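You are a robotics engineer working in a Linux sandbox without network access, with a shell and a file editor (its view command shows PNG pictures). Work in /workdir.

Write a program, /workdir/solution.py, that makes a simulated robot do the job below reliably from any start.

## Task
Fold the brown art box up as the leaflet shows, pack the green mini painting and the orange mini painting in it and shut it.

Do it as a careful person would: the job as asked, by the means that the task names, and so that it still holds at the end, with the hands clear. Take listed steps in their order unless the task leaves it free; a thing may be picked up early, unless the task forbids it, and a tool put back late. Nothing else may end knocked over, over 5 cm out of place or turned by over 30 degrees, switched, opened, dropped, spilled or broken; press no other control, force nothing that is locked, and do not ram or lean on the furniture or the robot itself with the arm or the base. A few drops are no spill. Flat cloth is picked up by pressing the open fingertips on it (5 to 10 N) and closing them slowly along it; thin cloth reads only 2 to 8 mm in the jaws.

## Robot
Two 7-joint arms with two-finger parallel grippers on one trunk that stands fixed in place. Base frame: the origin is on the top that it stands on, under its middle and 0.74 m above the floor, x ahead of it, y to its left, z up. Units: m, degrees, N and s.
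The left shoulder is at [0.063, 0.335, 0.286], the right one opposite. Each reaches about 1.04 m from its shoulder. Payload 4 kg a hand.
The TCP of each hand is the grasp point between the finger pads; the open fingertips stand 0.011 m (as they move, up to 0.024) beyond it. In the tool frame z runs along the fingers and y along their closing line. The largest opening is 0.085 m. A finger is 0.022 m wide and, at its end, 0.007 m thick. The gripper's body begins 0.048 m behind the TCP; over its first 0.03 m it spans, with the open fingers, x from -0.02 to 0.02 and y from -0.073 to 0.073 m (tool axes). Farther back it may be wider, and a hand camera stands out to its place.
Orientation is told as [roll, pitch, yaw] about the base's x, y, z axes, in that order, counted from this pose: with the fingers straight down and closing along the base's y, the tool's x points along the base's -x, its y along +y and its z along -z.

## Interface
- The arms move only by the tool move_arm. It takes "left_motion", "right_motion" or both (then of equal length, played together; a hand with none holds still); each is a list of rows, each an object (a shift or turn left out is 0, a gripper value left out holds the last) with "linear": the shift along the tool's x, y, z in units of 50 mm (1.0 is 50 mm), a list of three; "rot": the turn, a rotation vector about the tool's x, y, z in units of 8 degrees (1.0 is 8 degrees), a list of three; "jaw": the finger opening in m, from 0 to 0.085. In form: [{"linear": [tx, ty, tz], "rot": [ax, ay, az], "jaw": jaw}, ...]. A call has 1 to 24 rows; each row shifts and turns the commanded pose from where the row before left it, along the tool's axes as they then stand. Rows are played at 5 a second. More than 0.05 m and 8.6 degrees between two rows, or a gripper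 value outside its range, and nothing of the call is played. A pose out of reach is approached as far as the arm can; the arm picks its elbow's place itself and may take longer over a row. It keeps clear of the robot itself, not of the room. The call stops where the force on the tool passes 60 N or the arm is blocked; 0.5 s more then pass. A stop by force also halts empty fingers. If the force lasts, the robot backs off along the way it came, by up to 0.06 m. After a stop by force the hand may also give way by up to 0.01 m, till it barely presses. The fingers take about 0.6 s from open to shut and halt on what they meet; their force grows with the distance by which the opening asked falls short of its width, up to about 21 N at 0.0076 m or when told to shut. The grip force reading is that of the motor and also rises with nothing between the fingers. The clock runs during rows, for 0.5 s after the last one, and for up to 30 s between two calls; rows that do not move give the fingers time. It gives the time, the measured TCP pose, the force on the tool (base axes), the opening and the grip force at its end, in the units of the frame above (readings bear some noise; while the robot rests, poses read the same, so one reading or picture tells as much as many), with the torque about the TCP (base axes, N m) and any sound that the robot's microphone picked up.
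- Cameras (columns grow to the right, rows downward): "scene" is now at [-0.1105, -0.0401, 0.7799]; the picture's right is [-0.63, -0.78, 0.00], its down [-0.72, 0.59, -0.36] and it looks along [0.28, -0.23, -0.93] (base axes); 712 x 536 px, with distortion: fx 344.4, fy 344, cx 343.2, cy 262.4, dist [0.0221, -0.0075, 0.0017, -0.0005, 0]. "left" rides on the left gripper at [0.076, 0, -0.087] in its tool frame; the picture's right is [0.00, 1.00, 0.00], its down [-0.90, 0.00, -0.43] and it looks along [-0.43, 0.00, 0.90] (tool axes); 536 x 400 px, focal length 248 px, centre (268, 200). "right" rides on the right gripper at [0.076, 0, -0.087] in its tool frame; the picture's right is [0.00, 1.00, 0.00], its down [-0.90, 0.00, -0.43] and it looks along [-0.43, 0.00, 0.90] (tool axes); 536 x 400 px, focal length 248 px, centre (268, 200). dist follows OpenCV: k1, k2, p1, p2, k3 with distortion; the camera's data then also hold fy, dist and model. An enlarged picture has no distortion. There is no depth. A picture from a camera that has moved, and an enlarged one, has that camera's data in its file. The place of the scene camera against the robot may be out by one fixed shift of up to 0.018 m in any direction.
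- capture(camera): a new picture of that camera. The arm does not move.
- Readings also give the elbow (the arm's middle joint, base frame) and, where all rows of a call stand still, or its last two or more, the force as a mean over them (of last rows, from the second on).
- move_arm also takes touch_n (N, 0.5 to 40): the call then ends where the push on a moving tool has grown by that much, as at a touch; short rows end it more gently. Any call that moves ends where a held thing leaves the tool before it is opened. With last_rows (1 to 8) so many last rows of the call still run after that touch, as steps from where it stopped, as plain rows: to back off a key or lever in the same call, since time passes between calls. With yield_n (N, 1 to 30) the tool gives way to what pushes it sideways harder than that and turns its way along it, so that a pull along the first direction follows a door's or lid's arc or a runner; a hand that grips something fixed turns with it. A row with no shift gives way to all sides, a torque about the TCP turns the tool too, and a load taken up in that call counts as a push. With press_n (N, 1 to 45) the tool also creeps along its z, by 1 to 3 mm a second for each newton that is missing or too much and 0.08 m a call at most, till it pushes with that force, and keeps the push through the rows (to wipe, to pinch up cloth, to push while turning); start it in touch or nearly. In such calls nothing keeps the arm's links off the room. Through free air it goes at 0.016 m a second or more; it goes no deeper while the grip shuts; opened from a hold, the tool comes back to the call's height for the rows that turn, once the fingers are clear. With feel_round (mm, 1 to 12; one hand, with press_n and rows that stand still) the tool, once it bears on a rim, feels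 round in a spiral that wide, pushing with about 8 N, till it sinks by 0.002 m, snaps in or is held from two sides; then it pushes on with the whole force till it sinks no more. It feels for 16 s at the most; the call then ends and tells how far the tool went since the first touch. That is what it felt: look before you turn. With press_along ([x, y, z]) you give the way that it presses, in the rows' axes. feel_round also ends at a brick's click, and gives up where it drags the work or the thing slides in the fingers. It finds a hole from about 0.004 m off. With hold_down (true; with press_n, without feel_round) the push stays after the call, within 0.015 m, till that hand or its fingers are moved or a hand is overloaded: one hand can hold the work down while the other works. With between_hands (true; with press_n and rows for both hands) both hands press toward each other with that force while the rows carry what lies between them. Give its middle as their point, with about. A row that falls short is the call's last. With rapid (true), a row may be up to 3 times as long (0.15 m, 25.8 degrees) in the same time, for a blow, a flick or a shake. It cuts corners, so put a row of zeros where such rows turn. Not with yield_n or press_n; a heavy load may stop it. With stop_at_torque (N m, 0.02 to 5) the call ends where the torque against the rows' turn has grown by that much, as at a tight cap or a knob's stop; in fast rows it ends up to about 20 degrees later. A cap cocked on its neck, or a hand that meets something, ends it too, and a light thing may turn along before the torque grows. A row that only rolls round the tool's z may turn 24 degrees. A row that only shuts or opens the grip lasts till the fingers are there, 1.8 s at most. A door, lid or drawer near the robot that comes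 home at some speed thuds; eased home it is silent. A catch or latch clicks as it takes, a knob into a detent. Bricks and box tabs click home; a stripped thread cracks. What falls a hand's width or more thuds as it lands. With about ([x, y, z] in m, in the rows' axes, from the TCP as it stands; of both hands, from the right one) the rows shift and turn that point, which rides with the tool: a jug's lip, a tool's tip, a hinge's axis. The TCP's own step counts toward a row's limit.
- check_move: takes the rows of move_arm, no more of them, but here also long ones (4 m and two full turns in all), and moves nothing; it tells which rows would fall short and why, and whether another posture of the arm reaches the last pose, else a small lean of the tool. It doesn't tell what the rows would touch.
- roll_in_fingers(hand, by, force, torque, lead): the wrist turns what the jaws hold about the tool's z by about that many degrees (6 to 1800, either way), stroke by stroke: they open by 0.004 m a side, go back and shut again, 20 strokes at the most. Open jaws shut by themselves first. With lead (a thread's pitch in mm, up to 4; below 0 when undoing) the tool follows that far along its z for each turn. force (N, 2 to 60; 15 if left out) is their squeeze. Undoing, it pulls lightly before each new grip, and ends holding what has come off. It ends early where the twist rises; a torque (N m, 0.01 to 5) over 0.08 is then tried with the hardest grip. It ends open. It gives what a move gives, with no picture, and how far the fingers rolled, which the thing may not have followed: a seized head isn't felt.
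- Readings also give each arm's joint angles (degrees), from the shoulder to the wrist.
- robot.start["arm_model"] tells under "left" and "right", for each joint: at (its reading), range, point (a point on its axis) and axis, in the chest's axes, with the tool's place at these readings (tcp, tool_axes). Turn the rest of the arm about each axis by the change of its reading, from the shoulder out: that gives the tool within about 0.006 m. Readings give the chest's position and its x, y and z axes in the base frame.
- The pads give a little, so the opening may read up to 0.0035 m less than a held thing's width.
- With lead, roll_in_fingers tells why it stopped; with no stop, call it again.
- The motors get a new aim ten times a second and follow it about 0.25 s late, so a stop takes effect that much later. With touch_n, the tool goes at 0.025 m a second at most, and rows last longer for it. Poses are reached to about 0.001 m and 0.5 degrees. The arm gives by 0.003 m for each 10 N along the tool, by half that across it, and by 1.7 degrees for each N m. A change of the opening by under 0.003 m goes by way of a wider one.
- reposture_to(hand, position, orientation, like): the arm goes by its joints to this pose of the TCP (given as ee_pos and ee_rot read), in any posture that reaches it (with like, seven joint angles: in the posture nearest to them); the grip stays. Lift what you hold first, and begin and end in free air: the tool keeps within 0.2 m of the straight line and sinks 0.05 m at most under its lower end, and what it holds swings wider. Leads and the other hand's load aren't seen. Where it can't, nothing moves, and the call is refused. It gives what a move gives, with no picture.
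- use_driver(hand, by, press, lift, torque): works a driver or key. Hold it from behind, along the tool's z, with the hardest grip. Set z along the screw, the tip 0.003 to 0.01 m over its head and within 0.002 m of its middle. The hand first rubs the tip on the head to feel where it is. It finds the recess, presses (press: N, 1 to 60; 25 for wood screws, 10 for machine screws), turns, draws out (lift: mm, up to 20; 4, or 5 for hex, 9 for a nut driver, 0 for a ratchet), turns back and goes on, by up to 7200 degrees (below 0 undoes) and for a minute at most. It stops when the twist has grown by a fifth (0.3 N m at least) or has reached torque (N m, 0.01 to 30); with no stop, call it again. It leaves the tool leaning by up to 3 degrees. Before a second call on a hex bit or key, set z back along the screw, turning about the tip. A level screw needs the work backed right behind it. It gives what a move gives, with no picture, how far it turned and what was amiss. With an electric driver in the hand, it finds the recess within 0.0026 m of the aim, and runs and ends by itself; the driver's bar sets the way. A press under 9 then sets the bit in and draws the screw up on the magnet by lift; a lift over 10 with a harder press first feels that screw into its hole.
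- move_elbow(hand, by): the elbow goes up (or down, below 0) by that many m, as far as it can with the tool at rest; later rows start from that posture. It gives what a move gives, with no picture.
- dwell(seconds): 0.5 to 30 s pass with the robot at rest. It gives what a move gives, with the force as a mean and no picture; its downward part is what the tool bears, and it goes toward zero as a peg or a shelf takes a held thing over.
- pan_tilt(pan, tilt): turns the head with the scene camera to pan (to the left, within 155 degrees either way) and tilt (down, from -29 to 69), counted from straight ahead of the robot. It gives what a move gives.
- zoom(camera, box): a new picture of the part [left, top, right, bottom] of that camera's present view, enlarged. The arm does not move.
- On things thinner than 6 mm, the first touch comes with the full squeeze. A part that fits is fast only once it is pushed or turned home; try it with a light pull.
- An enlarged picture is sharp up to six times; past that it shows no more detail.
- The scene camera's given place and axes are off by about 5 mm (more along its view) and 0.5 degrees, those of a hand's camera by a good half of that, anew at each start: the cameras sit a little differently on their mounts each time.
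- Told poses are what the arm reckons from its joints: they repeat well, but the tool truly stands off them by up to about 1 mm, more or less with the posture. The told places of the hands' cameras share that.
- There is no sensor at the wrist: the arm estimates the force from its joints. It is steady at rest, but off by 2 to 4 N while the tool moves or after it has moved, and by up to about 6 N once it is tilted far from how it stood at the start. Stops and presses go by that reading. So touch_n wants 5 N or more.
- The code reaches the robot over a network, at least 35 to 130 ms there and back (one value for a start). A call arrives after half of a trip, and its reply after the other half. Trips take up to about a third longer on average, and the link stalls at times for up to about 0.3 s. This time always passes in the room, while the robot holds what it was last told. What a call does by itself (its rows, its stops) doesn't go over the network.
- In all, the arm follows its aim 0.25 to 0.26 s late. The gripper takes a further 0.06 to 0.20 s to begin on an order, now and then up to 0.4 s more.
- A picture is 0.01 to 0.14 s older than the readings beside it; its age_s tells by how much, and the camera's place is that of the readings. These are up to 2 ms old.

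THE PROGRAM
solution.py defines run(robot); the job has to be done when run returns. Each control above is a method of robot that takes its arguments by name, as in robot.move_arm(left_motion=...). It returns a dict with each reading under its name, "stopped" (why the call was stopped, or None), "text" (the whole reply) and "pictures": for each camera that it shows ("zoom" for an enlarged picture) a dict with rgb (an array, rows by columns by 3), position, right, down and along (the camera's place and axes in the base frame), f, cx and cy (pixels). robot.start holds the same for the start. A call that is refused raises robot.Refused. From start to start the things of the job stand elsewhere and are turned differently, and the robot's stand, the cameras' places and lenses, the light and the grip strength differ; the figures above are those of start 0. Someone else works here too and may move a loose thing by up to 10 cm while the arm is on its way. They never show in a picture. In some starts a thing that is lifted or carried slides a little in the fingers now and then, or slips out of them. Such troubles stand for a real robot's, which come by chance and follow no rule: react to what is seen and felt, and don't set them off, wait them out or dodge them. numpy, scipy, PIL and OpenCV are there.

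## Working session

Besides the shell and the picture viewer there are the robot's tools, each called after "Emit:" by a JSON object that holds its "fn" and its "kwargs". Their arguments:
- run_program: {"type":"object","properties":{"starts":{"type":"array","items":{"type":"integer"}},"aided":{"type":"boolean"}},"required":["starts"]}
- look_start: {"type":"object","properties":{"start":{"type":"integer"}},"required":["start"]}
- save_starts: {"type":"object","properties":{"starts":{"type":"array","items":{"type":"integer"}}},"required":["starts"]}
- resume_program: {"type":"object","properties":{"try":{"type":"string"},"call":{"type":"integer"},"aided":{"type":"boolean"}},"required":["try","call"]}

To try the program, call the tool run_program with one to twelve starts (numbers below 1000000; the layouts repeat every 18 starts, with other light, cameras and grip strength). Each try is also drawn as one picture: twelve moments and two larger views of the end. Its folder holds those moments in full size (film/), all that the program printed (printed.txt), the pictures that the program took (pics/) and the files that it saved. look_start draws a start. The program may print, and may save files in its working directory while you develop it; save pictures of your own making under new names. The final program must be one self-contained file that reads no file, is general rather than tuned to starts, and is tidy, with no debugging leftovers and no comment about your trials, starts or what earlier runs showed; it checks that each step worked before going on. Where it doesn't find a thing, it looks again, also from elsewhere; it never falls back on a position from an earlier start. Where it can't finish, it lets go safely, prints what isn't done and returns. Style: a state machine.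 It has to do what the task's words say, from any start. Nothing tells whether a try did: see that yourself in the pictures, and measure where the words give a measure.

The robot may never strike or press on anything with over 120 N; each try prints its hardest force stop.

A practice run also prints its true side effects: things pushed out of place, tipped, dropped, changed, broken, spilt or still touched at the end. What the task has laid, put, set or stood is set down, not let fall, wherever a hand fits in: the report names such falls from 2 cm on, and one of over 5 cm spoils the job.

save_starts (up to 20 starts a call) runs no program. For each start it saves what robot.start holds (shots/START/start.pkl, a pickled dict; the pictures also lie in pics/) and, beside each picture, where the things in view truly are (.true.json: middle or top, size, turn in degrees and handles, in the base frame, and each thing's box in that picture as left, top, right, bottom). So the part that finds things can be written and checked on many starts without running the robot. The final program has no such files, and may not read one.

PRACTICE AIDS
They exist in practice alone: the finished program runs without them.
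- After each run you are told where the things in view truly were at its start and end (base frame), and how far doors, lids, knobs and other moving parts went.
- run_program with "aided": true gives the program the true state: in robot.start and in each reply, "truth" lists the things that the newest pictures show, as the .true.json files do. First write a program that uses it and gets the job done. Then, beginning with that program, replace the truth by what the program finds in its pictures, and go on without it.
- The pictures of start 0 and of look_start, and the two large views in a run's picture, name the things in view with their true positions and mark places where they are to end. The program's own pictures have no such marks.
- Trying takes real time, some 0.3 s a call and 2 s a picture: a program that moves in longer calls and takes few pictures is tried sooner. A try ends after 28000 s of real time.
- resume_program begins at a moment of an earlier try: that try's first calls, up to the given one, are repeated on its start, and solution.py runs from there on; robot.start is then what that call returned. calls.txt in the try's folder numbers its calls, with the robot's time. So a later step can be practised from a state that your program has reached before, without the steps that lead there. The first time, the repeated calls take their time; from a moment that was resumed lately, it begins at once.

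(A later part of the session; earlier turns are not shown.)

Emit:
{"fn": "run_program", "kwargs": {"starts": [112,113,114,115,116,117,121,122,123,124,125,126]}}

```text
start 112: the program ran to its end; ended at 804 s after 394 calls; force stops 0; side effects: none; picture: runs/064_start112/film.png
truly, at the start (base frame, m): brown art box middle [0.243, -0.319, 0.002], turned 72.0 degrees; green mini painting middle [0.038, -0.551, 0.008], turned -78.0 degrees; brown art box inside top [0.242, -0.319, 0.003], turned 72.0 degrees; orange mini painting middle [0.253, -0.12, 0.008], turned -68.0 degrees; brown art box left front ear middle [0.299, -0.44, 0.002], turned to -0.0 degrees (shut 90.0, open 0.0); brown art box inner wall middle [0.375, -0.361, 0.002], turned to 0.0 degrees (shut 90.0, open 0.0); brown art box wall top middle [0.351, -0.354, 0.002], turned to -0.0 degrees (shut 90.0, open 0.0); brown art box front wall middle [0.327, -0.346, 0.002], turned to -0.0 degrees (shut 90.0, open 0.0); brown art box left side middle [0.213, -0.413, 0.002], turned to 0.0 degrees (shut 90.0, open 0.0); brown art box right side middle [0.274, -0.226, 0.002], turned to 0.0 degrees (shut 90.0, open 0.0); brown art box right front ear middle [0.359, -0.254, 0.002], turned to -0.0 degrees (shut 90.0, open 0.0); yellow t-shirt middle [0.244, 0.163, 0.022], its own corners (two of the hem, then the upper outer ends) [[0.294, 0.186, 0.003], [0.24, 0.157, 0.002], [0.212, 0.225, 0.001], [0.288, 0.048, 0.002]], the middle of its top edge [0.199, 0.128, 0.002], 22% lying open; brown art box right back ear middle [0.19, -0.199, 0.002], turned to 0.0 degrees (shut 90.0, open 0.0); brown art box back wall middle [0.159, -0.292, 0.002], turned to -0.0 degrees (shut 90.0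, open 0.0); brown art box right lid wing middle [0.105, -0.182, 0.002], turned to 0.0 degrees (shut 90.0, open 0.0)
truly, at the end (base frame, m): brown art box middle [0.313, -0.114, 0.002], turned 90.0 degrees; brown art box inside top [0.311, -0.114, 0.003], turned 90.0 degrees; orange mini painting middle [0.309, -0.083, 0.011], turned -90.0 degrees; yellow t-shirt middle [0.244, 0.163, 0.022], its own corners (two of the hem, then the upper outer ends) [[0.294, 0.186, 0.003], [0.24, 0.157, 0.002], [0.212, 0.225, 0.001], [0.288, 0.048, 0.002]], the middle of its top edge [0.199, 0.128, 0.002], 22% lying open
truly, parts that move: brown art box left front ear turns from 90 (shut) to 0 (open) degrees: -0 at the start, -47.4 to 152.2 on the way, 89.5 at the end; brown art box inner wall turns from 90 (shut) to 0 (open) degrees: 0 at the start, 0 to 110.2 on the way, 95.3 at the end; brown art box wall top turns from 90 (shut) to 0 (open) degrees: -0 at the start, -0 to 98.8 on the way, 83.7 at the end; brown art box front wall turns from 90 (shut) to 0 (open) degrees: -0 at the start, -0 to 90.7 on the way, 89.3 at the end; brown art box left side turns from 90 (shut) to 0 (open) degrees: 0 at the start, 0 to 151.3 on the way, 89 at the end; brown art box right side turns from 90 (shut) to 0 (open) degrees: 0 at the start, 0 to 150.2 on the way, 89 at the end; brown art box right front ear turns from 90 (shut) to 0 (open) degrees: -0 at the start, -42.9 to 152.9 on the way, 89.5 at the end; brown art box right back ear turns from 90 (shut) to 0 (open) degrees: 0 at the start, -42.8 to 154.3 on the way, 89.4 at the end
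The box is folded, packed and shut.

start 113: the program ran to its end; ended at 778 s after 381 calls; force stops 0; side effects: none; picture: runs/064_start113/film.png
truly, at the start (base frame, m): brown art box middle [0.187, -0.149, 0.002], turned 110.0 degrees; green mini painting middle [0.21, -0.361, 0.008], turned 3.0 degrees; brown art box inside top [0.185, -0.15, 0.003], turned 110.0 degrees; orange mini painting middle [0.17, 0.14, 0.008], turned 63.0 degrees; brown art box inner wall middle [0.316, -0.103, 0.002], turned to 0.0 degrees (shut 90.0, open 0.0); brown art box wall top middle [0.293, -0.111, 0.002], turned to -0.0 degrees (shut 90.0, open 0.0); brown art box front wall middle [0.27, -0.119, 0.002], turned to -0.0 degrees (shut 90.0, open 0.0); brown art box left front ear middle [0.305, -0.211, 0.002], turned to -0.0 degrees (shut 90.0, open 0.0); brown art box right front ear middle [0.239, -0.026, 0.002], turned to -0.0 degrees (shut 90.0, open 0.0); brown art box left side middle [0.22, -0.242, 0.002], turned to 0.0 degrees (shut 90.0, open 0.0); brown art box right side middle [0.154, -0.057, 0.002], turned to 0.0 degrees (shut 90.0, open 0.0)
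truly, at the end (base frame, m): brown art box middle [0.314, -0.112, 0.002], turned 90.0 degrees; brown art box inside top [0.313, -0.112, 0.003], turned 90.0 degrees; orange mini painting middle [0.31, -0.082, 0.011], turned 90.0 degrees; yellow t-shirt middle [0.244, 0.313, 0.022], its own corners (two of the hem, then the upper outer ends) [[0.294, 0.336, 0.003], [0.24, 0.307, 0.002], [0.212, 0.375, 0.001], [0.288, 0.198, 0.002]], the middle of its top edge [0.199, 0.278, 0.002], 22% lying open
truly, parts that move: brown art box inner wall turns from 90 (shut) to 0 (open) degrees: 0 at the start, 0 to 110.1 on the way, 95.3 at the end; brown art box wall top turns from 90 (shut) to 0 (open) degrees: -0 at the start, -0 to 98.9 on the way, 83.7 at the end; brown art box front wall turns from 90 (shut) to 0 (open) degrees: -0 at the start, -0 to 90.9 on the way, 89.3 at the end; brown art box left front ear turns from 90 (shut) to 0 (open) degrees: -0 at the start, -48.7 to 151.2 on the way, 89.5 at the end; brown art box right front ear turns from 90 (shut) to 0 (open) degrees: -0 at the start, -29.8 to 153.3 on the way, 89.5 at the end; brown art box left side turns from 90 (shut) to 0 (open) degrees: 0 at the start, 0 to 151.7 on the way, 89.1 at the end; brown art box right side turns from 90 (shut) to 0 (open) degrees: 0 at the start, -0.1 to 147.1 on the way, 89.1 at the end; brown art box back wall turns from 90 (shut) to 0 (open) degrees: -0 at the start, -0.2 to 90.6 on the way, 87.6 at the end
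The box is folded, packed and shut.

start 114: the program ran to its end; ended at 842 s after 422 calls; force stops 0; side effects: none; picture: runs/064_start114/film.png
truly, at the start (base frame, m): brown art box middle [0.21, -0.123, 0.002], turned 104.0 degrees; green mini painting middle [0.31, -0.312, 0.008], turned -113.0 degrees; brown art box inside top [0.209, -0.123, 0.003], turned 104.0 degrees; orange mini painting middle [0.134, 0.146, 0.008], turned -142.0 degrees; brown art box inner wall middle [0.344, -0.089, 0.002], turned to 0.0 degrees (shut 90.0, open 0.0); brown art box wall top middle [0.32, -0.095, 0.002], turned to -0.0 degrees (shut 90.0, open 0.0); brown art box front wall middle [0.296, -0.101, 0.002], turned to -0.0 degrees (shut 90.0, open 0.0); brown art box right front ear middle [0.274, -0.006, 0.002], turned to -0.0 degrees (shut 90.0, open 0.0); brown art box left front ear middle [0.322, -0.196, 0.002], turned to -0.0 degrees (shut 90.0, open 0.0)
truly, at the end (base frame, m): brown art box middle [0.357, -0.114, 0.002], turned 90.0 degrees; green mini painting middle [0.352, -0.156, 0.011], turned -89.0 degrees; brown art box inside top [0.356, -0.114, 0.003], turned 90.0 degrees; orange mini painting middle [0.352, -0.084, 0.011], turned -91.0 degrees; yellow t-shirt middle [0.244, 0.363, 0.022], its own corners (two of the hem, then the upper outer ends) [[0.294, 0.386, 0.003], [0.24, 0.357, 0.002], [0.212, 0.425, 0.001], [0.288, 0.248, 0.002]], the middle of its top edge [0.199, 0.328, 0.002], 22% lying open; brown art box left lid wing middle [0.254, -0.186, 0.1], turned to 89.6 degrees (shut 90.0, open 0.0); brown art box left side middle [0.357, -0.191, 0.023], turned to 89.4 degrees (shut 90.0, open 0.0)
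truly, parts that move: brown art box inner wall turns from 90 (shut) to 0 (open) degrees: 0 at the start, 0 to 111.7 on the way, 93.7 at the end; brown art box wall top turns from 90 (shut) to 0 (open) degrees: -0 at the start, -0 to 99 on the way, 85.3 at the end; brown art box front wall turns from 90 (shut) to 0 (open) degrees: -0 at the start, -0 to 90.8 on the way, 89.3 at the end; brown art box right front ear turns from 90 (shut) to 0 (open) degrees: -0 at the start, -34.7 to 157.2 on the way, 89.5 at the end; brown art box left front ear turns from 90 (shut) to 0 (open) degrees: -0 at the start, -47.2 to 151.5 on the way, 89.5 at the end; brown art box left side turns from 90 (shut) to 0 (open) degrees: 0 at the start, 0 to 151.3 on the way, 89.4 at the end; brown art box right side turns from 90 (shut) to 0 (open) degrees: 0 at the start, 0 to 148.2 on the way, 88.9 at the end; brown art box back wall turns from 90 (shut) to 0 (open) degrees: -0 at the start, -0.2 to 90.6 on the way, 48.4 at the end
Trouble in lock_front: the inner wall's edge caught on a finger
Trouble in shut: the lid did not go down
Trouble in shut: the box was not found
Trouble in shut: the box was not found
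Trouble in shut: the box was not found
Not done: shutting the lid

start 115: the program ran to its end; ended at 721 s after 353 calls; force stops 0; side effects: none; picture: runs/064_start115/film.png
truly, at the start (base frame, m): brown art box middle [0.237, -0.118, 0.002], turned 84.0 degrees; green mini painting middle [0.279, -0.331, 0.008], turned 67.0 degrees; brown art box inside top [0.236, -0.118, 0.003], turned 84.0 degrees; orange mini painting middle [0.221, 0.133, 0.008], turned 131.0 degrees; brown art box inner wall middle [0.374, -0.132, 0.002], turned to 0.0 degrees (shut 90.0, open 0.0); brown art box wall top middle [0.35, -0.129, 0.002], turned to -0.0 degrees (shut 90.0, open 0.0); brown art box right front ear middle [0.337, -0.03, 0.002], turned to -0.0 degrees (shut 90.0, open 0.0); brown art box front wall middle [0.325, -0.127, 0.002], turned to -0.0 degrees (shut 90.0, open 0.0); brown art box left front ear middle [0.318, -0.225, 0.002], turned to -0.0 degrees (shut 90.0, open 0.0); brown art box right side middle [0.247, -0.021, 0.002], turned to 0.0 degrees (shut 90.0, open 0.0)
truly, at the end (base frame, m): brown art box middle [0.314, -0.115, 0.002], turned 90.0 degrees; green mini painting middle [0.311, -0.158, 0.011], turned 91.0 degrees; brown art box inside top [0.312, -0.115, 0.003], turned 90.0 degrees; orange mini painting middle [0.31, -0.087, 0.011], turned 90.0 degrees; yellow t-shirt middle [0.244, 0.363, 0.022], its own corners (two of the hem, then the upper outer ends) [[0.294, 0.386, 0.003], [0.24, 0.357, 0.002], [0.212, 0.425, 0.001], [0.288, 0.248, 0.002]], the middle of its top edge [0.199, 0.328, 0.002], 22% lying open
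truly, parts that move: brown art box inner wall turns from 90 (shut) to 0 (open) degrees: 0 at the start, 0 to 100.8 on the way, 94 at the end; brown art box wall top turns from 90 (shut) to 0 (open) degrees: -0 at the start, -0 to 98.9 on the way, 85.1 at the end; brown art box right front ear turns from 90 (shut) to 0 (open) degrees: -0 at the start, -33.8 to 152.3 on the way, 89.5 at the end; brown art box front wall turns from 90 (shut) to 0 (open) degrees: -0 at the start, -0 to 90.8 on the way, 89.3 at the end; brown art box left front ear turns from 90 (shut) to 0 (open) degrees: -0 at the start, -32.8 to 152.4 on the way, 89.5 at the end; brown art box right side turns from 90 (shut) to 0 (open) degrees: 0 at the start, -0.1 to 148 on the way, 89 at the end; brown art box left side turns from 90 (shut) to 0 (open) degrees: 0 at the start, 0 to 147.8 on the way, 89 at the end; brown art box back wall turns from 90 (shut) to 0 (open) degrees: -0 at the start, -0.2 to 90.6 on the way, 89.2 at the end
The box is folded, packed and shut.

start 116: the program ran to its end; ended at 918 s after 463 calls; force stops 0; side effects: none; picture: runs/064_start116/film.png
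truly, at the start (base frame, m): brown art box middle [0.279, -0.41, 0.002], turned 82.0 degrees; green mini painting middle [0.151, -0.579, 0.008], turned -110.0 degrees; brown art box inside top [0.277, -0.41, 0.003], turned 82.0 degrees; orange mini painting middle [0.245, -0.082, 0.008], turned 76.0 degrees; brown art box left back ear middle [0.179, -0.496, 0.002], turned to 0.0 degrees (shut 90.0, open 0.0); brown art box left lid wing middle [0.095, -0.474, 0.002], turned to 0.0 degrees (shut 90.0, open 0.0); yellow t-shirt middle [0.294, 0.113, 0.022], its own corners (two of the hem, then the upper outer ends) [[0.344, 0.136, 0.003], [0.29, 0.107, 0.002], [0.262, 0.175, 0.001], [0.338, -0.002, 0.002]], the middle of its top edge [0.249, 0.078, 0.002], 22% lying open; brown art box left side middle [0.266, -0.507, 0.002], turned to 0.0 degrees (shut 90.0, open 0.0)
truly, at the end (base frame, m): brown art box inside top [0.363, -0.114, 0.003], turned 90.0 degrees; yellow t-shirt middle [0.294, 0.113, 0.022], its own corners (two of the hem, then the upper outer ends) [[0.344, 0.136, 0.003], [0.29, 0.107, 0.002], [0.262, 0.175, 0.001], [0.338, -0.002, 0.002]], the middle of its top edge [0.249, 0.078, 0.002], 22% lying open; brown art box left side middle [0.365, -0.191, 0.023], turned to 89.0 degrees (shut 90.0, open 0.0); brown art box left lid wing middle [0.362, -0.187, 0.028], turned to 89.1 degrees (shut 90.0, open 0.0)
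truly, parts that move: brown art box left back ear turns from 90 (shut) to 0 (open) degrees: 0 at the start, -46.5 to 158.9 on the way, 90.5 at the end; brown art box left lid wing turns from 90 (shut) to 0 (open) degrees: 0 at the start, 0 to 153 on the way, 89.1 at the end; brown art box left side turns from 90 (shut) to 0 (open) degrees: 0 at the start, 0 to 151.3 on the way, 89 at the end; brown art box left front ear turns from 90 (shut) to 0 (open) degrees: -0 at the start, -46.6 to 155.7 on the way, 89.5 at the end; brown art box inner wall turns from 90 (shut) to 0 (open) degrees: 0 at the start, 0 to 109 on the way, 95.8 at the end; brown art box wall top turns from 90 (shut) to 0 (open) degrees: -0 at the start, -0 to 98.7 on the way, 83.2 at the end; brown art box front wall turns from 90 (shut) to 0 (open) degrees: -0 at the start, -0 to 90.8 on the way, 89.3 at the end; brown art box right front ear turns from 90 (shut) to 0 (open) degrees: -0 at the start, -31 to 157.6 on the way, 89.5 at the end
Trouble in lock_front: the inner wall's edge caught on a finger
Trouble in pack: a finger met something at the green painting
The box is folded, packed and shut.

start 117: the program ran to its end; ended at 866 s after 434 calls; force stops 0; side effects: none; picture: runs/064_start117/film.png
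truly, at the start (base frame, m): brown art box middle [0.291, -0.361, 0.002], turned 62.0 degrees; green mini painting middle [0.15, -0.565, 0.008], turned 8.0 degrees; brown art box inside top [0.289, -0.36, 0.003], turned 62.0 degrees; orange mini painting middle [0.303, -0.125, 0.008], turned 18.0 degrees; yellow t-shirt middle [0.294, 0.113, 0.022], its own corners (two of the hem, then the upper outer ends) [[0.344, 0.136, 0.003], [0.29, 0.107, 0.002], [0.262, 0.175, 0.001], [0.338, -0.002, 0.002]], the middle of its top edge [0.249, 0.078, 0.002], 22% lying open; brown art box right front ear middle [0.417, -0.317, 0.002], turned to -0.0 degrees (shut 90.0, open 0.0); brown art box right side middle [0.337, -0.274, 0.002], turned to 0.0 degrees (shut 90.0, open 0.0)
truly, at the end (base frame, m): brown art box middle [0.362, -0.115, 0.002], turned 90.0 degrees; brown art box inside top [0.36, -0.115, 0.003], turned 90.0 degrees; yellow t-shirt middle [0.294, 0.113, 0.022], its own corners (two of the hem, then the upper outer ends) [[0.344, 0.136, 0.003], [0.29, 0.107, 0.002], [0.262, 0.175, 0.001], [0.338, -0.002, 0.002]], the middle of its top edge [0.249, 0.078, 0.002], 22% lying open; brown art box left side middle [0.362, -0.192, 0.023], turned to 89.1 degrees (shut 90.0, open 0.0); brown art box left lid wing middle [0.359, -0.188, 0.028], turned to 89.9 degrees (shut 90.0, open 0.0)
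truly, parts that move: brown art box right front ear turns from 90 (shut) to 0 (open) degrees: -0 at the start, -40.6 to 155.9 on the way, 89.5 at the end; brown art box right side turns from 90 (shut) to 0 (open) degrees: 0 at the start, 0 to 149.7 on the way, 89.1 at the end; brown art box left front ear turns from 90 (shut) to 0 (open) degrees: -0 at the start, -40 to 152.2 on the way, 89.5 at the end; brown art box inner wall turns from 90 (shut) to 0 (open) degrees: 0 at the start, 0 to 110.2 on the way, 97.2 at the end; brown art box wall top turns from 90 (shut) to 0 (open) degrees: -0 at the start, -0 to 99 on the way, 81.8 at the end; brown art box front wall turns from 90 (shut) to 0 (open) degrees: -0 at the start, -0 to 90.9 on the way, 89.4 at the end; brown art box left side turns from 90 (shut) to 0 (open) degrees: 0 at the start, 0 to 149.5 on the way, 89.1 at the end; brown art box left back ear turns from 90 (shut) to 0 (open) degrees: 0 at the start, -40 to 158.2 on the way, 89.4 at the end
Trouble in pack: something lies where the orange painting should go
The box is folded, packed and shut.

start 121: the program ran to its end; ended at 770 s after 375 calls; force stops 0; side effects: none; picture: runs/064_start121/film.png
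truly, at the start (base frame, m): brown art box middle [0.2, -0.142, 0.002], turned 72.0 degrees; green mini painting middle [0.177, -0.335, 0.008], turned -49.0 degrees; brown art box inside top [0.198, -0.141, 0.003], turned 72.0 degrees; orange mini painting middle [0.204, 0.068, 0.008], turned -51.0 degrees; brown art box right front ear middle [0.316, -0.077, 0.002], turned to -0.0 degrees (shut 90.0, open 0.0); brown art box inner wall middle [0.33, -0.185, 0.002], turned to 0.0 degrees (shut 90.0, open 0.0); brown art box wall top middle [0.307, -0.177, 0.002], turned to -0.0 degrees (shut 90.0, open 0.0); brown art box front wall middle [0.284, -0.17, 0.002], turned to -0.0 degrees (shut 90.0, open 0.0); brown art box right side middle [0.231, -0.049, 0.002], turned to 0.0 degrees (shut 90.0, open 0.0); brown art box left front ear middle [0.255, -0.263, 0.002], turned to -0.0 degrees (shut 90.0, open 0.0); brown art box right back ear middle [0.147, -0.021, 0.002], turned to 0.0 degrees (shut 90.0, open 0.0); brown art box left side middle [0.169, -0.235, 0.002], turned to 0.0 degrees (shut 90.0, open 0.0); brown art box back wall middle [0.116, -0.114, 0.002], turned to -0.0 degrees (shut 90.0, open 0.0)
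truly, at the end (base frame, m): brown art box middle [0.314, -0.114, 0.002], turned 90.0 degrees; green mini painting middle [0.311, -0.157, 0.011], turned -89.0 degrees; brown art box inside top [0.312, -0.114, 0.003], turned 90.0 degrees; orange mini painting middle [0.311, -0.084, 0.011], turned -90.0 degrees; yellow t-shirt middle [0.244, 0.363, 0.022], its own corners (two of the hem, then the upper outer ends) [[0.294, 0.386, 0.003], [0.24, 0.357, 0.002], [0.212, 0.425, 0.001], [0.288, 0.248, 0.002]], the middle of its top edge [0.199, 0.328, 0.002], 22% lying open
truly, parts that move: brown art box right front ear turns from 90 (shut) to 0 (open) degrees: -0 at the start, -29.7 to 153.9 on the way, 89.5 at the end; brown art box inner wall turns from 90 (shut) to 0 (open) degrees: 0 at the start, 0 to 109 on the way, 95.2 at the end; brown art box wall top turns from 90 (shut) to 0 (open) degrees: -0 at the start, -0 to 98.8 on the way, 83.8 at the end; brown art box front wall turns from 90 (shut) to 0 (open) degrees: -0 at the start, -0 to 90.8 on the way, 89.3 at the end; brown art box right side turns from 90 (shut) to 0 (open) degrees: 0 at the start, -0.1 to 147.1 on the way, 89 at the end; brown art box left front ear turns from 90 (shut) to 0 (open) degrees: -0 at the start, -42.7 to 151.1 on the way, 89.5 at the end; brown art box right back ear turns from 90 (shut) to 0 (open) degrees: 0 at the start, -29.7 to 153.1 on the way, 89.4 at the end; brown art box left side turns from 90 (shut) to 0 (open) degrees: 0 at the start, 0 to 150.1 on the way, 89 at the end
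The box is folded, packed and shut.

start 122: the program ran to its end; ended at 829 s after 412 calls; force stops 0; side effects: none; picture: runs/064_start122/film.png
truly, at the start (base frame, m): brown art box middle [0.289, -0.408, 0.002], turned 76.0 degrees; green mini painting middle [0.168, -0.586, 0.008], turned 142.0 degrees; brown art box inside top [0.287, -0.407, 0.003], turned 76.0 degrees; orange mini painting middle [0.298, -0.143, 0.008], turned 76.0 degrees; yellow t-shirt middle [0.294, 0.113, 0.022], its own corners (two of the hem, then the upper outer ends) [[0.344, 0.136, 0.003], [0.29, 0.107, 0.002], [0.262, 0.175, 0.001], [0.338, -0.002, 0.002]], the middle of its top edge [0.249, 0.078, 0.002], 22% lying open; brown art box right side middle [0.312, -0.313, 0.002], turned to 0.0 degrees (shut 90.0, open 0.0); brown art box right back ear middle [0.227, -0.292, 0.002], turned to 0.0 degrees (shut 90.0, open 0.0); brown art box right front ear middle [0.4, -0.335, 0.002], turned to -0.0 degrees (shut 90.0, open 0.0); brown art box left back ear middle [0.18, -0.481, 0.002], turned to 0.0 degrees (shut 90.0, open 0.0); brown art box right lid wing middle [0.141, -0.28, 0.002], turned to 0.0 degrees (shut 90.0, open 0.0); brown art box left lid wing middle [0.098, -0.451, 0.002], turned to 0.0 degrees (shut 90.0, open 0.0); brown art box left side middle [0.265, -0.503, 0.002], turned to 0.0 degrees (shut 90.0, open 0.0)
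truly, at the end (base frame, m): brown art box middle [0.363, -0.115, 0.002], turned 90.0 degrees; brown art box inside top [0.362, -0.115, 0.003], turned 90.0 degrees; yellow t-shirt middle [0.294, 0.113, 0.022], its own corners (two of the hem, then the upper outer ends) [[0.344, 0.136, 0.003], [0.29, 0.107, 0.002], [0.262, 0.175, 0.001], [0.338, -0.002, 0.002]], the middle of its top edge [0.249, 0.078, 0.002], 22% lying open; brown art box left side middle [0.363, -0.192, 0.023], turned to 89.0 degrees (shut 90.0, open 0.0); brown art box left lid wing middle [0.36, -0.188, 0.028], turned to 87.9 degrees (shut 90.0, open 0.0)
truly, parts that move: brown art box right side turns from 90 (shut) to 0 (open) degrees: 0 at the start, 0 to 148 on the way, 89 at the end; brown art box right back ear turns from 90 (shut) to 0 (open) degrees: 0 at the start, -33.8 to 151.3 on the way, 89.4 at the end; brown art box right front ear turns from 90 (shut) to 0 (open) degrees: -0 at the start, -33.8 to 156.2 on the way, 89.5 at the end; brown art box left back ear turns from 90 (shut) to 0 (open) degrees: 0 at the start, -34.8 to 158.6 on the way, 89.4 at the end; brown art box right lid wing turns from 90 (shut) to 0 (open) degrees: 0 at the start, 0 to 157.4 on the way, 91.8 at the end; brown art box left lid wing turns from 90 (shut) to 0 (open) degrees: 0 at the start, 0 to 151 on the way, 87.9 at the end; brown art box left side turns from 90 (shut) to 0 (open) degrees: 0 at the start, 0 to 148.2 on the way, 89 at the end; brown art box left front ear turns from 90 (shut) to 0 (open) degrees: -0 at the start, -34.8 to 154.4 on the way, 89.5 at the end
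The box is folded, packed and shut.

start 123: the program ran to its end; ended at 842 s after 409 calls; force stops 0; side effects: none; picture: runs/064_start123/film.png
truly, at the start (base frame, m): brown art box middle [0.262, -0.5, 0.002], turned 73.0 degrees; green mini painting middle [0.131, -0.662, 0.008], turned -2.0 degrees; brown art box inside top [0.261, -0.5, 0.003], turned 73.0 degrees; orange mini painting middle [0.203, -0.21, 0.008], turned -63.0 degrees; brown art box left back ear middle [0.15, -0.568, 0.002], turned to 0.0 degrees (shut 90.0, open 0.0); brown art box left lid wing middle [0.07, -0.533, 0.002], turned to 0.0 degrees (shut 90.0, open 0.0); box leaflet middle [-0.128, -0.475, 0.133], turned 90.0 degrees; brown art box left side middle [0.233, -0.594, 0.002], turned to 0.0 degrees (shut 90.0, open 0.0); yellow t-shirt middle [0.294, 0.013, 0.022], its own corners (two of the hem, then the upper outer ends) [[0.344, 0.036, 0.003], [0.29, 0.007, 0.002], [0.262, 0.075, 0.001], [0.338, -0.102, 0.002]], the middle of its top edge [0.249, -0.022, 0.002], 22% lying open; brown art box lid middle [0.099, -0.449, 0.002], turned to -0.0 degrees (shut 90.0, open 0.0); brown art box back wall middle [0.178, -0.474, 0.002], turned to -0.0 degrees (shut 90.0, open 0.0); brown art box lid flap middle [0.024, -0.426, 0.002], turned to 0.0 degrees (shut 90.0, open 0.0); brown art box left front ear middle [0.319, -0.621, 0.002], turned to -0.0 degrees (shut 90.0, open 0.0); brown art box right lid wing middle [0.123, -0.365, 0.002], turned to 0.0 degrees (shut 90.0, open 0.0); brown art box front wall middle [0.347, -0.527, 0.002], turned to -0.0 degrees (shut 90.0, open 0.0)
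truly, at the end (base frame, m): brown art box middle [0.363, -0.21, 0.002], turned 90.0 degrees; brown art box inside top [0.362, -0.21, 0.003], turned 90.0 degrees; brown art box left side middle [0.363, -0.287, 0.023], turned to 89.1 degrees (shut 90.0, open 0.0); brown art box left lid wing middle [0.359, -0.282, 0.028], turned to 89.1 degrees (shut 90.0, open 0.0); brown art box wall top middle [0.427, -0.21, 0.045], turned to 82.7 degrees (shut 90.0, open 0.0); brown art box lid middle [0.356, -0.21, 0.044], turned to 92.7 degrees (shut 90.0, open 0.0); brown art box lid flap middle [0.419, -0.21, 0.027], turned to 86.8 degrees (shut 90.0, open 0.0); brown art box inner wall middle [0.423, -0.21, 0.024], turned to 96.3 degrees (shut 90.0, open 0.0); brown art box front wall middle [0.43, -0.21, 0.023], turned to 89.4 degrees (shut 90.0, open 0.0); brown art box back wall middle [0.296, -0.21, 0.023], turned to 87.5 degrees (shut 90.0, open 0.0); yellow t-shirt middle [0.294, 0.013, 0.022], its own corners (two of the hem, then the upper outer ends) [[0.344, 0.036, 0.003], [0.29, 0.007, 0.002], [0.262, 0.075, 0.001], [0.338, -0.102, 0.002]], the middle of its top edge [0.249, -0.022, 0.002], 22% lying open
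truly, parts that move: brown art box left back ear turns from 90 (shut) to 0 (open) degrees: 0 at the start, -42.3 to 161.1 on the way, 92.5 at the end; brown art box left lid wing turns from 90 (shut) to 0 (open) degrees: 0 at the start, 0 to 152.9 on the way, 89.1 at the end; brown art box left side turns from 90 (shut) to 0 (open) degrees: 0 at the start, 0 to 150.1 on the way, 89.1 at the end; brown art box lid turns from 90 (shut) to 0 (open) degrees: -0 at the start, -0.5 to 92.7 on the way, 92.7 at the end; brown art box back wall turns from 90 (shut) to 0 (open) degrees: -0 at the start, -0.6 to 90.7 on the way, 87.5 at the end; brown art box lid flap turns from 90 (shut) to 0 (open) degrees: 0 at the start, 0 to 101.7 on the way, 86.8 at the end; brown art box left front ear turns from 90 (shut) to 0 (open) degrees: -0 at the start, -42.4 to 152.5 on the way, 89.5 at the end; brown art box right lid wing turns from 90 (shut) to 0 (open) degrees: 0 at the start, 0 to 155.4 on the way, 90.6 at the end
The box is folded, packed and shut.

start 124: the program ran to its end; ended at 734 s after 371 calls; force stops 0; side effects: none; picture: runs/064_start124/film.png
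truly, at the start (base frame, m): brown art box middle [0.216, -0.128, 0.002], turned 89.0 degrees; green mini painting middle [0.173, -0.334, 0.008], turned -14.0 degrees; brown art box inside top [0.214, -0.128, 0.003], turned 89.0 degrees; orange mini painting middle [0.243, 0.104, 0.008], turned 21.0 degrees; brown art box inner wall middle [0.354, -0.132, 0.002], turned to 0.0 degrees (shut 90.0, open 0.0); brown art box right front ear middle [0.309, -0.032, 0.002], turned to -0.0 degrees (shut 90.0, open 0.0); brown art box wall top middle [0.329, -0.131, 0.002], turned to -0.0 degrees (shut 90.0, open 0.0); brown art box front wall middle [0.304, -0.13, 0.002], turned to -0.0 degrees (shut 90.0, open 0.0); brown art box left front ear middle [0.304, -0.228, 0.002], turned to -0.0 degrees (shut 90.0, open 0.0); brown art box right side middle [0.218, -0.03, 0.002], turned to 0.0 degrees (shut 90.0, open 0.0)
truly, at the end (base frame, m): brown art box middle [0.313, -0.12, 0.002], turned 90.0 degrees; brown art box inside top [0.312, -0.12, 0.003], turned 90.0 degrees; orange mini painting middle [0.31, -0.092, 0.011], turned 90.0 degrees; yellow t-shirt middle [0.244, 0.363, 0.022], its own corners (two of the hem, then the upper outer ends) [[0.294, 0.386, 0.003], [0.24, 0.357, 0.002], [0.212, 0.425, 0.001], [0.288, 0.248, 0.002]], the middle of its top edge [0.199, 0.328, 0.002], 22% lying open; brown art box left side middle [0.313, -0.197, 0.023], turned to 89.5 degrees (shut 90.0, open 0.0); brown art box left lid wing middle [0.309, -0.192, 0.028], turned to 90.0 degrees (shut 90.0, open 0.0)
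truly, parts that move: brown art box inner wall turns from 90 (shut) to 0 (open) degrees: 0 at the start, 0 to 110.4 on the way, 93.9 at the end; brown art box right front ear turns from 90 (shut) to 0 (open) degrees: -0 at the start, -41.9 to 150.5 on the way, 89.5 at the end; brown art box wall top turns from 90 (shut) to 0 (open) degrees: -0 at the start, -0 to 98.9 on the way, 85.1 at the end; brown art box front wall turns from 90 (shut) to 0 (open) degrees: -0 at the start, -0 to 90.7 on the way, 89.3 at the end; brown art box left front ear turns from 90 (shut) to 0 (open) degrees: -0 at the start, -52.2 to 152 on the way, 89.5 at the end; brown art box right side turns from 90 (shut) to 0 (open) degrees: 0 at the start, 0 to 149.9 on the way, 89 at the end; brown art box left side turns from 90 (shut) to 0 (open) degrees: 0 at the start, 0 to 152.7 on the way, 89.5 at the end; brown art box back wall turns from 90 (shut) to 0 (open) degrees: -0 at the start, -0.2 to 90.7 on the way, 87.4 at the end
The box is folded, packed and shut.

start 125: the program ran to its end; ended at 711 s after 362 calls; force stops 0; side effects: none; picture: runs/064_start125/film.png
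truly, at the start (base frame, m): brown art box middle [0.194, -0.121, 0.002], turned 95.0 degrees; green mini painting middle [0.212, -0.325, 0.008], turned 111.0 degrees; brown art box inside top [0.193, -0.121, 0.003], turned 95.0 degrees; orange mini painting middle [0.302, 0.101, 0.008], turned 54.0 degrees; brown art box inner wall middle [0.331, -0.108, 0.002], turned to 0.0 degrees (shut 90.0, open 0.0); brown art box wall top middle [0.307, -0.11, 0.002], turned to -0.0 degrees (shut 90.0, open 0.0); brown art box right front ear middle [0.275, -0.015, 0.002], turned to -0.0 degrees (shut 90.0, open 0.0); brown art box left front ear middle [0.293, -0.21, 0.002], turned to -0.0 degrees (shut 90.0, open 0.0); brown art box front wall middle [0.282, -0.113, 0.002], turned to -0.0 degrees (shut 90.0, open 0.0); brown art box left side middle [0.203, -0.218, 0.002], turned to 0.0 degrees (shut 90.0, open 0.0)
truly, at the end (base frame, m): brown art box middle [0.315, -0.117, 0.002], turned 90.0 degrees; brown art box inside top [0.313, -0.117, 0.003], turned 90.0 degrees; orange mini painting middle [0.311, -0.087, 0.011], turned 89.0 degrees; yellow t-shirt middle [0.244, 0.363, 0.022], its own corners (two of the hem, then the upper outer ends) [[0.294, 0.386, 0.003], [0.24, 0.357, 0.002], [0.212, 0.425, 0.001], [0.288, 0.248, 0.002]], the middle of its top edge [0.199, 0.328, 0.002], 22% lying open; brown art box left side middle [0.314, -0.194, 0.023], turned to 89.1 degrees (shut 90.0, open 0.0)
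truly, parts that move: brown art box inner wall turns from 90 (shut) to 0 (open) degrees: 0 at the start, 0 to 109.1 on the way, 95.1 at the end; brown art box wall top turns from 90 (shut) to 0 (open) degrees: -0 at the start, -0 to 98.9 on the way, 83.9 at the end; brown art box right front ear turns from 90 (shut) to 0 (open) degrees: -0 at the start, -32 to 155.5 on the way, 89.5 at the end; brown art box left front ear turns from 90 (shut) to 0 (open) degrees: -0 at the start, -46.7 to 154 on the way, 89.5 at the end; brown art box front wall turns from 90 (shut) to 0 (open) degrees: -0 at the start, -0 to 90.8 on the way, 89.3 at the end; brown art box left side turns from 90 (shut) to 0 (open) degrees: 0 at the start, 0 to 151.2 on the way, 89.1 at the end; brown art box right side turns from 90 (shut) to 0 (open) degrees: 0 at the start, 0 to 147.6 on the way, 89.1 at the end; brown art box back wall turns from 90 (shut) to 0 (open) degrees: -0 at the start, -0.2 to 90.6 on the way, 89.8 at the end
The box is folded, packed and shut.

start 126: the program ran to its end; ended at 864 s after 427 calls; force stops 0; side effects: none; picture: runs/064_start126/film.png
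truly, at the start (base frame, m): brown art box middle [0.232, -0.256, 0.002], turned 114.0 degrees; green mini painting middle [0.256, -0.433, 0.008], turned 68.0 degrees; brown art box inside top [0.23, -0.257, 0.003], turned 114.0 degrees; orange mini painting middle [0.205, -0.031, 0.008], turned 145.0 degrees; brown art box right front ear middle [0.275, -0.13, 0.002], turned to -0.0 degrees (shut 90.0, open 0.0); brown art box inner wall middle [0.358, -0.201, 0.002], turned to 0.0 degrees (shut 90.0, open 0.0); brown art box wall top middle [0.336, -0.21, 0.002], turned to -0.0 degrees (shut 90.0, open 0.0); brown art box front wall middle [0.313, -0.22, 0.002], turned to -0.0 degrees (shut 90.0, open 0.0); brown art box right side middle [0.192, -0.166, 0.002], turned to 0.0 degrees (shut 90.0, open 0.0); brown art box left front ear middle [0.354, -0.309, 0.002], turned to -0.0 degrees (shut 90.0, open 0.0); brown art box left side middle [0.272, -0.346, 0.002], turned to 0.0 degrees (shut 90.0, open 0.0); brown art box right back ear middle [0.112, -0.202, 0.002], turned to 0.0 degrees (shut 90.0, open 0.0); brown art box left back ear middle [0.191, -0.381, 0.002], turned to 0.0 degrees (shut 90.0, open 0.0); yellow t-shirt middle [0.244, 0.263, 0.022], its own corners (two of the hem, then the upper outer ends) [[0.294, 0.286, 0.003], [0.24, 0.257, 0.002], [0.212, 0.325, 0.001], [0.288, 0.148, 0.002]], the middle of its top edge [0.199, 0.228, 0.002], 22% lying open; brown art box back wall middle [0.151, -0.292, 0.002], turned to -0.0 degrees (shut 90.0, open 0.0)
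truly, at the end (base frame, m): brown art box middle [0.312, -0.113, 0.002], turned 90.0 degrees; green mini painting middle [0.308, -0.155, 0.011], turned 91.0 degrees; brown art box inside top [0.311, -0.113, 0.003], turned 90.0 degrees; orange mini painting middle [0.308, -0.083, 0.011], turned 90.0 degrees; yellow t-shirt middle [0.244, 0.263, 0.022], its own corners (two of the hem, then the upper outer ends) [[0.294, 0.286, 0.003], [0.24, 0.257, 0.002], [0.212, 0.325, 0.001], [0.288, 0.148, 0.002]], the middle of its top edge [0.199, 0.228, 0.002], 22% lying open
truly, parts that move: brown art box right front ear turns from 90 (shut) to 0 (open) degrees: -0 at the start, -41.9 to 153.2 on the way, 89.5 at the end; brown art box inner wall turns from 90 (shut) to 0 (open) degrees: 0 at the start, 0 to 112.6 on the way, 97.5 at the end; brown art box wall top turns from 90 (shut) to 0 (open) degrees: -0 at the start, -0 to 99.1 on the way, 81.5 at the end; brown art box front wall turns from 90 (shut) to 0 (open) degrees: -0 at the start, -0 to 90.9 on the way, 89.4 at the end; brown art box right side turns from 90 (shut) to 0 (open) degrees: 0 at the start, 0 to 150 on the way, 89 at the end; brown art box left front ear turns from 90 (shut) to 0 (open) degrees: -0 at the start, -32.9 to 153.6 on the way, 89.5 at the end; brown art box left side turns from 90 (shut) to 0 (open) degrees: 0 at the start, 0 to 147.8 on the way, 89.1 at the end; brown art box right back ear turns from 90 (shut) to 0 (open) degrees: 0 at the start, -41.9 to 154.8 on the way, 89.4 at the end
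Trouble in place_blank: the green painting is not between the fingers
The box is folded, packed and shut.
```

```bash
cd /workdir && ls runs | tail -30 && cat dev/ends.py && python3 dev/ends.py 064 && cp /tmp/ends.png /tmp/ends_a.png && python3 dev/ends.py 064 -2 && cp /tmp/ends.png /tmp/ends_b.png
```

```text
057_start39
058_start39
059_start39
060_start100
060_start101
060_start102
060_start103
060_start104
060_start105
060_start106
060_start107
060_start108
060_start109
060_start110
060_start111
061_start103
062_start39
063_start39
064_start112
064_start113
064_start114
064_start115
064_start116
064_start117
064_start121
064_start122
064_start123
064_start124
064_start125
064_start126
import sys, glob
from PIL import Image, ImageDraw
runs = sorted(glob.glob(f'/workdir/runs/{sys.argv[1]}_*'))
W, H = 400, 300
sheet = Image.new('RGB', (4 * W, H * ((len(runs) + 3) // 4)))
for i, r in enumerate(runs):
    p = sorted(glob.glob(r + '/pics/*right.png'), key=lambda s: int(s.split('/')[-1].split('_')[0]))[int(sys.argv[2]) if len(sys.argv) > 2 else -1]
    im = Image.open(p).convert('RGB').crop((130, 20, 410, 230)).resize((W, H), Image.LANCZOS)
    ImageDraw.Draw(im).text((4, 4), r.split('/')[-1], fill='red')
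    sheet.paste(im, (i % 4 * W, i // 4 * H))
sheet.save('/tmp/ends.png')
```

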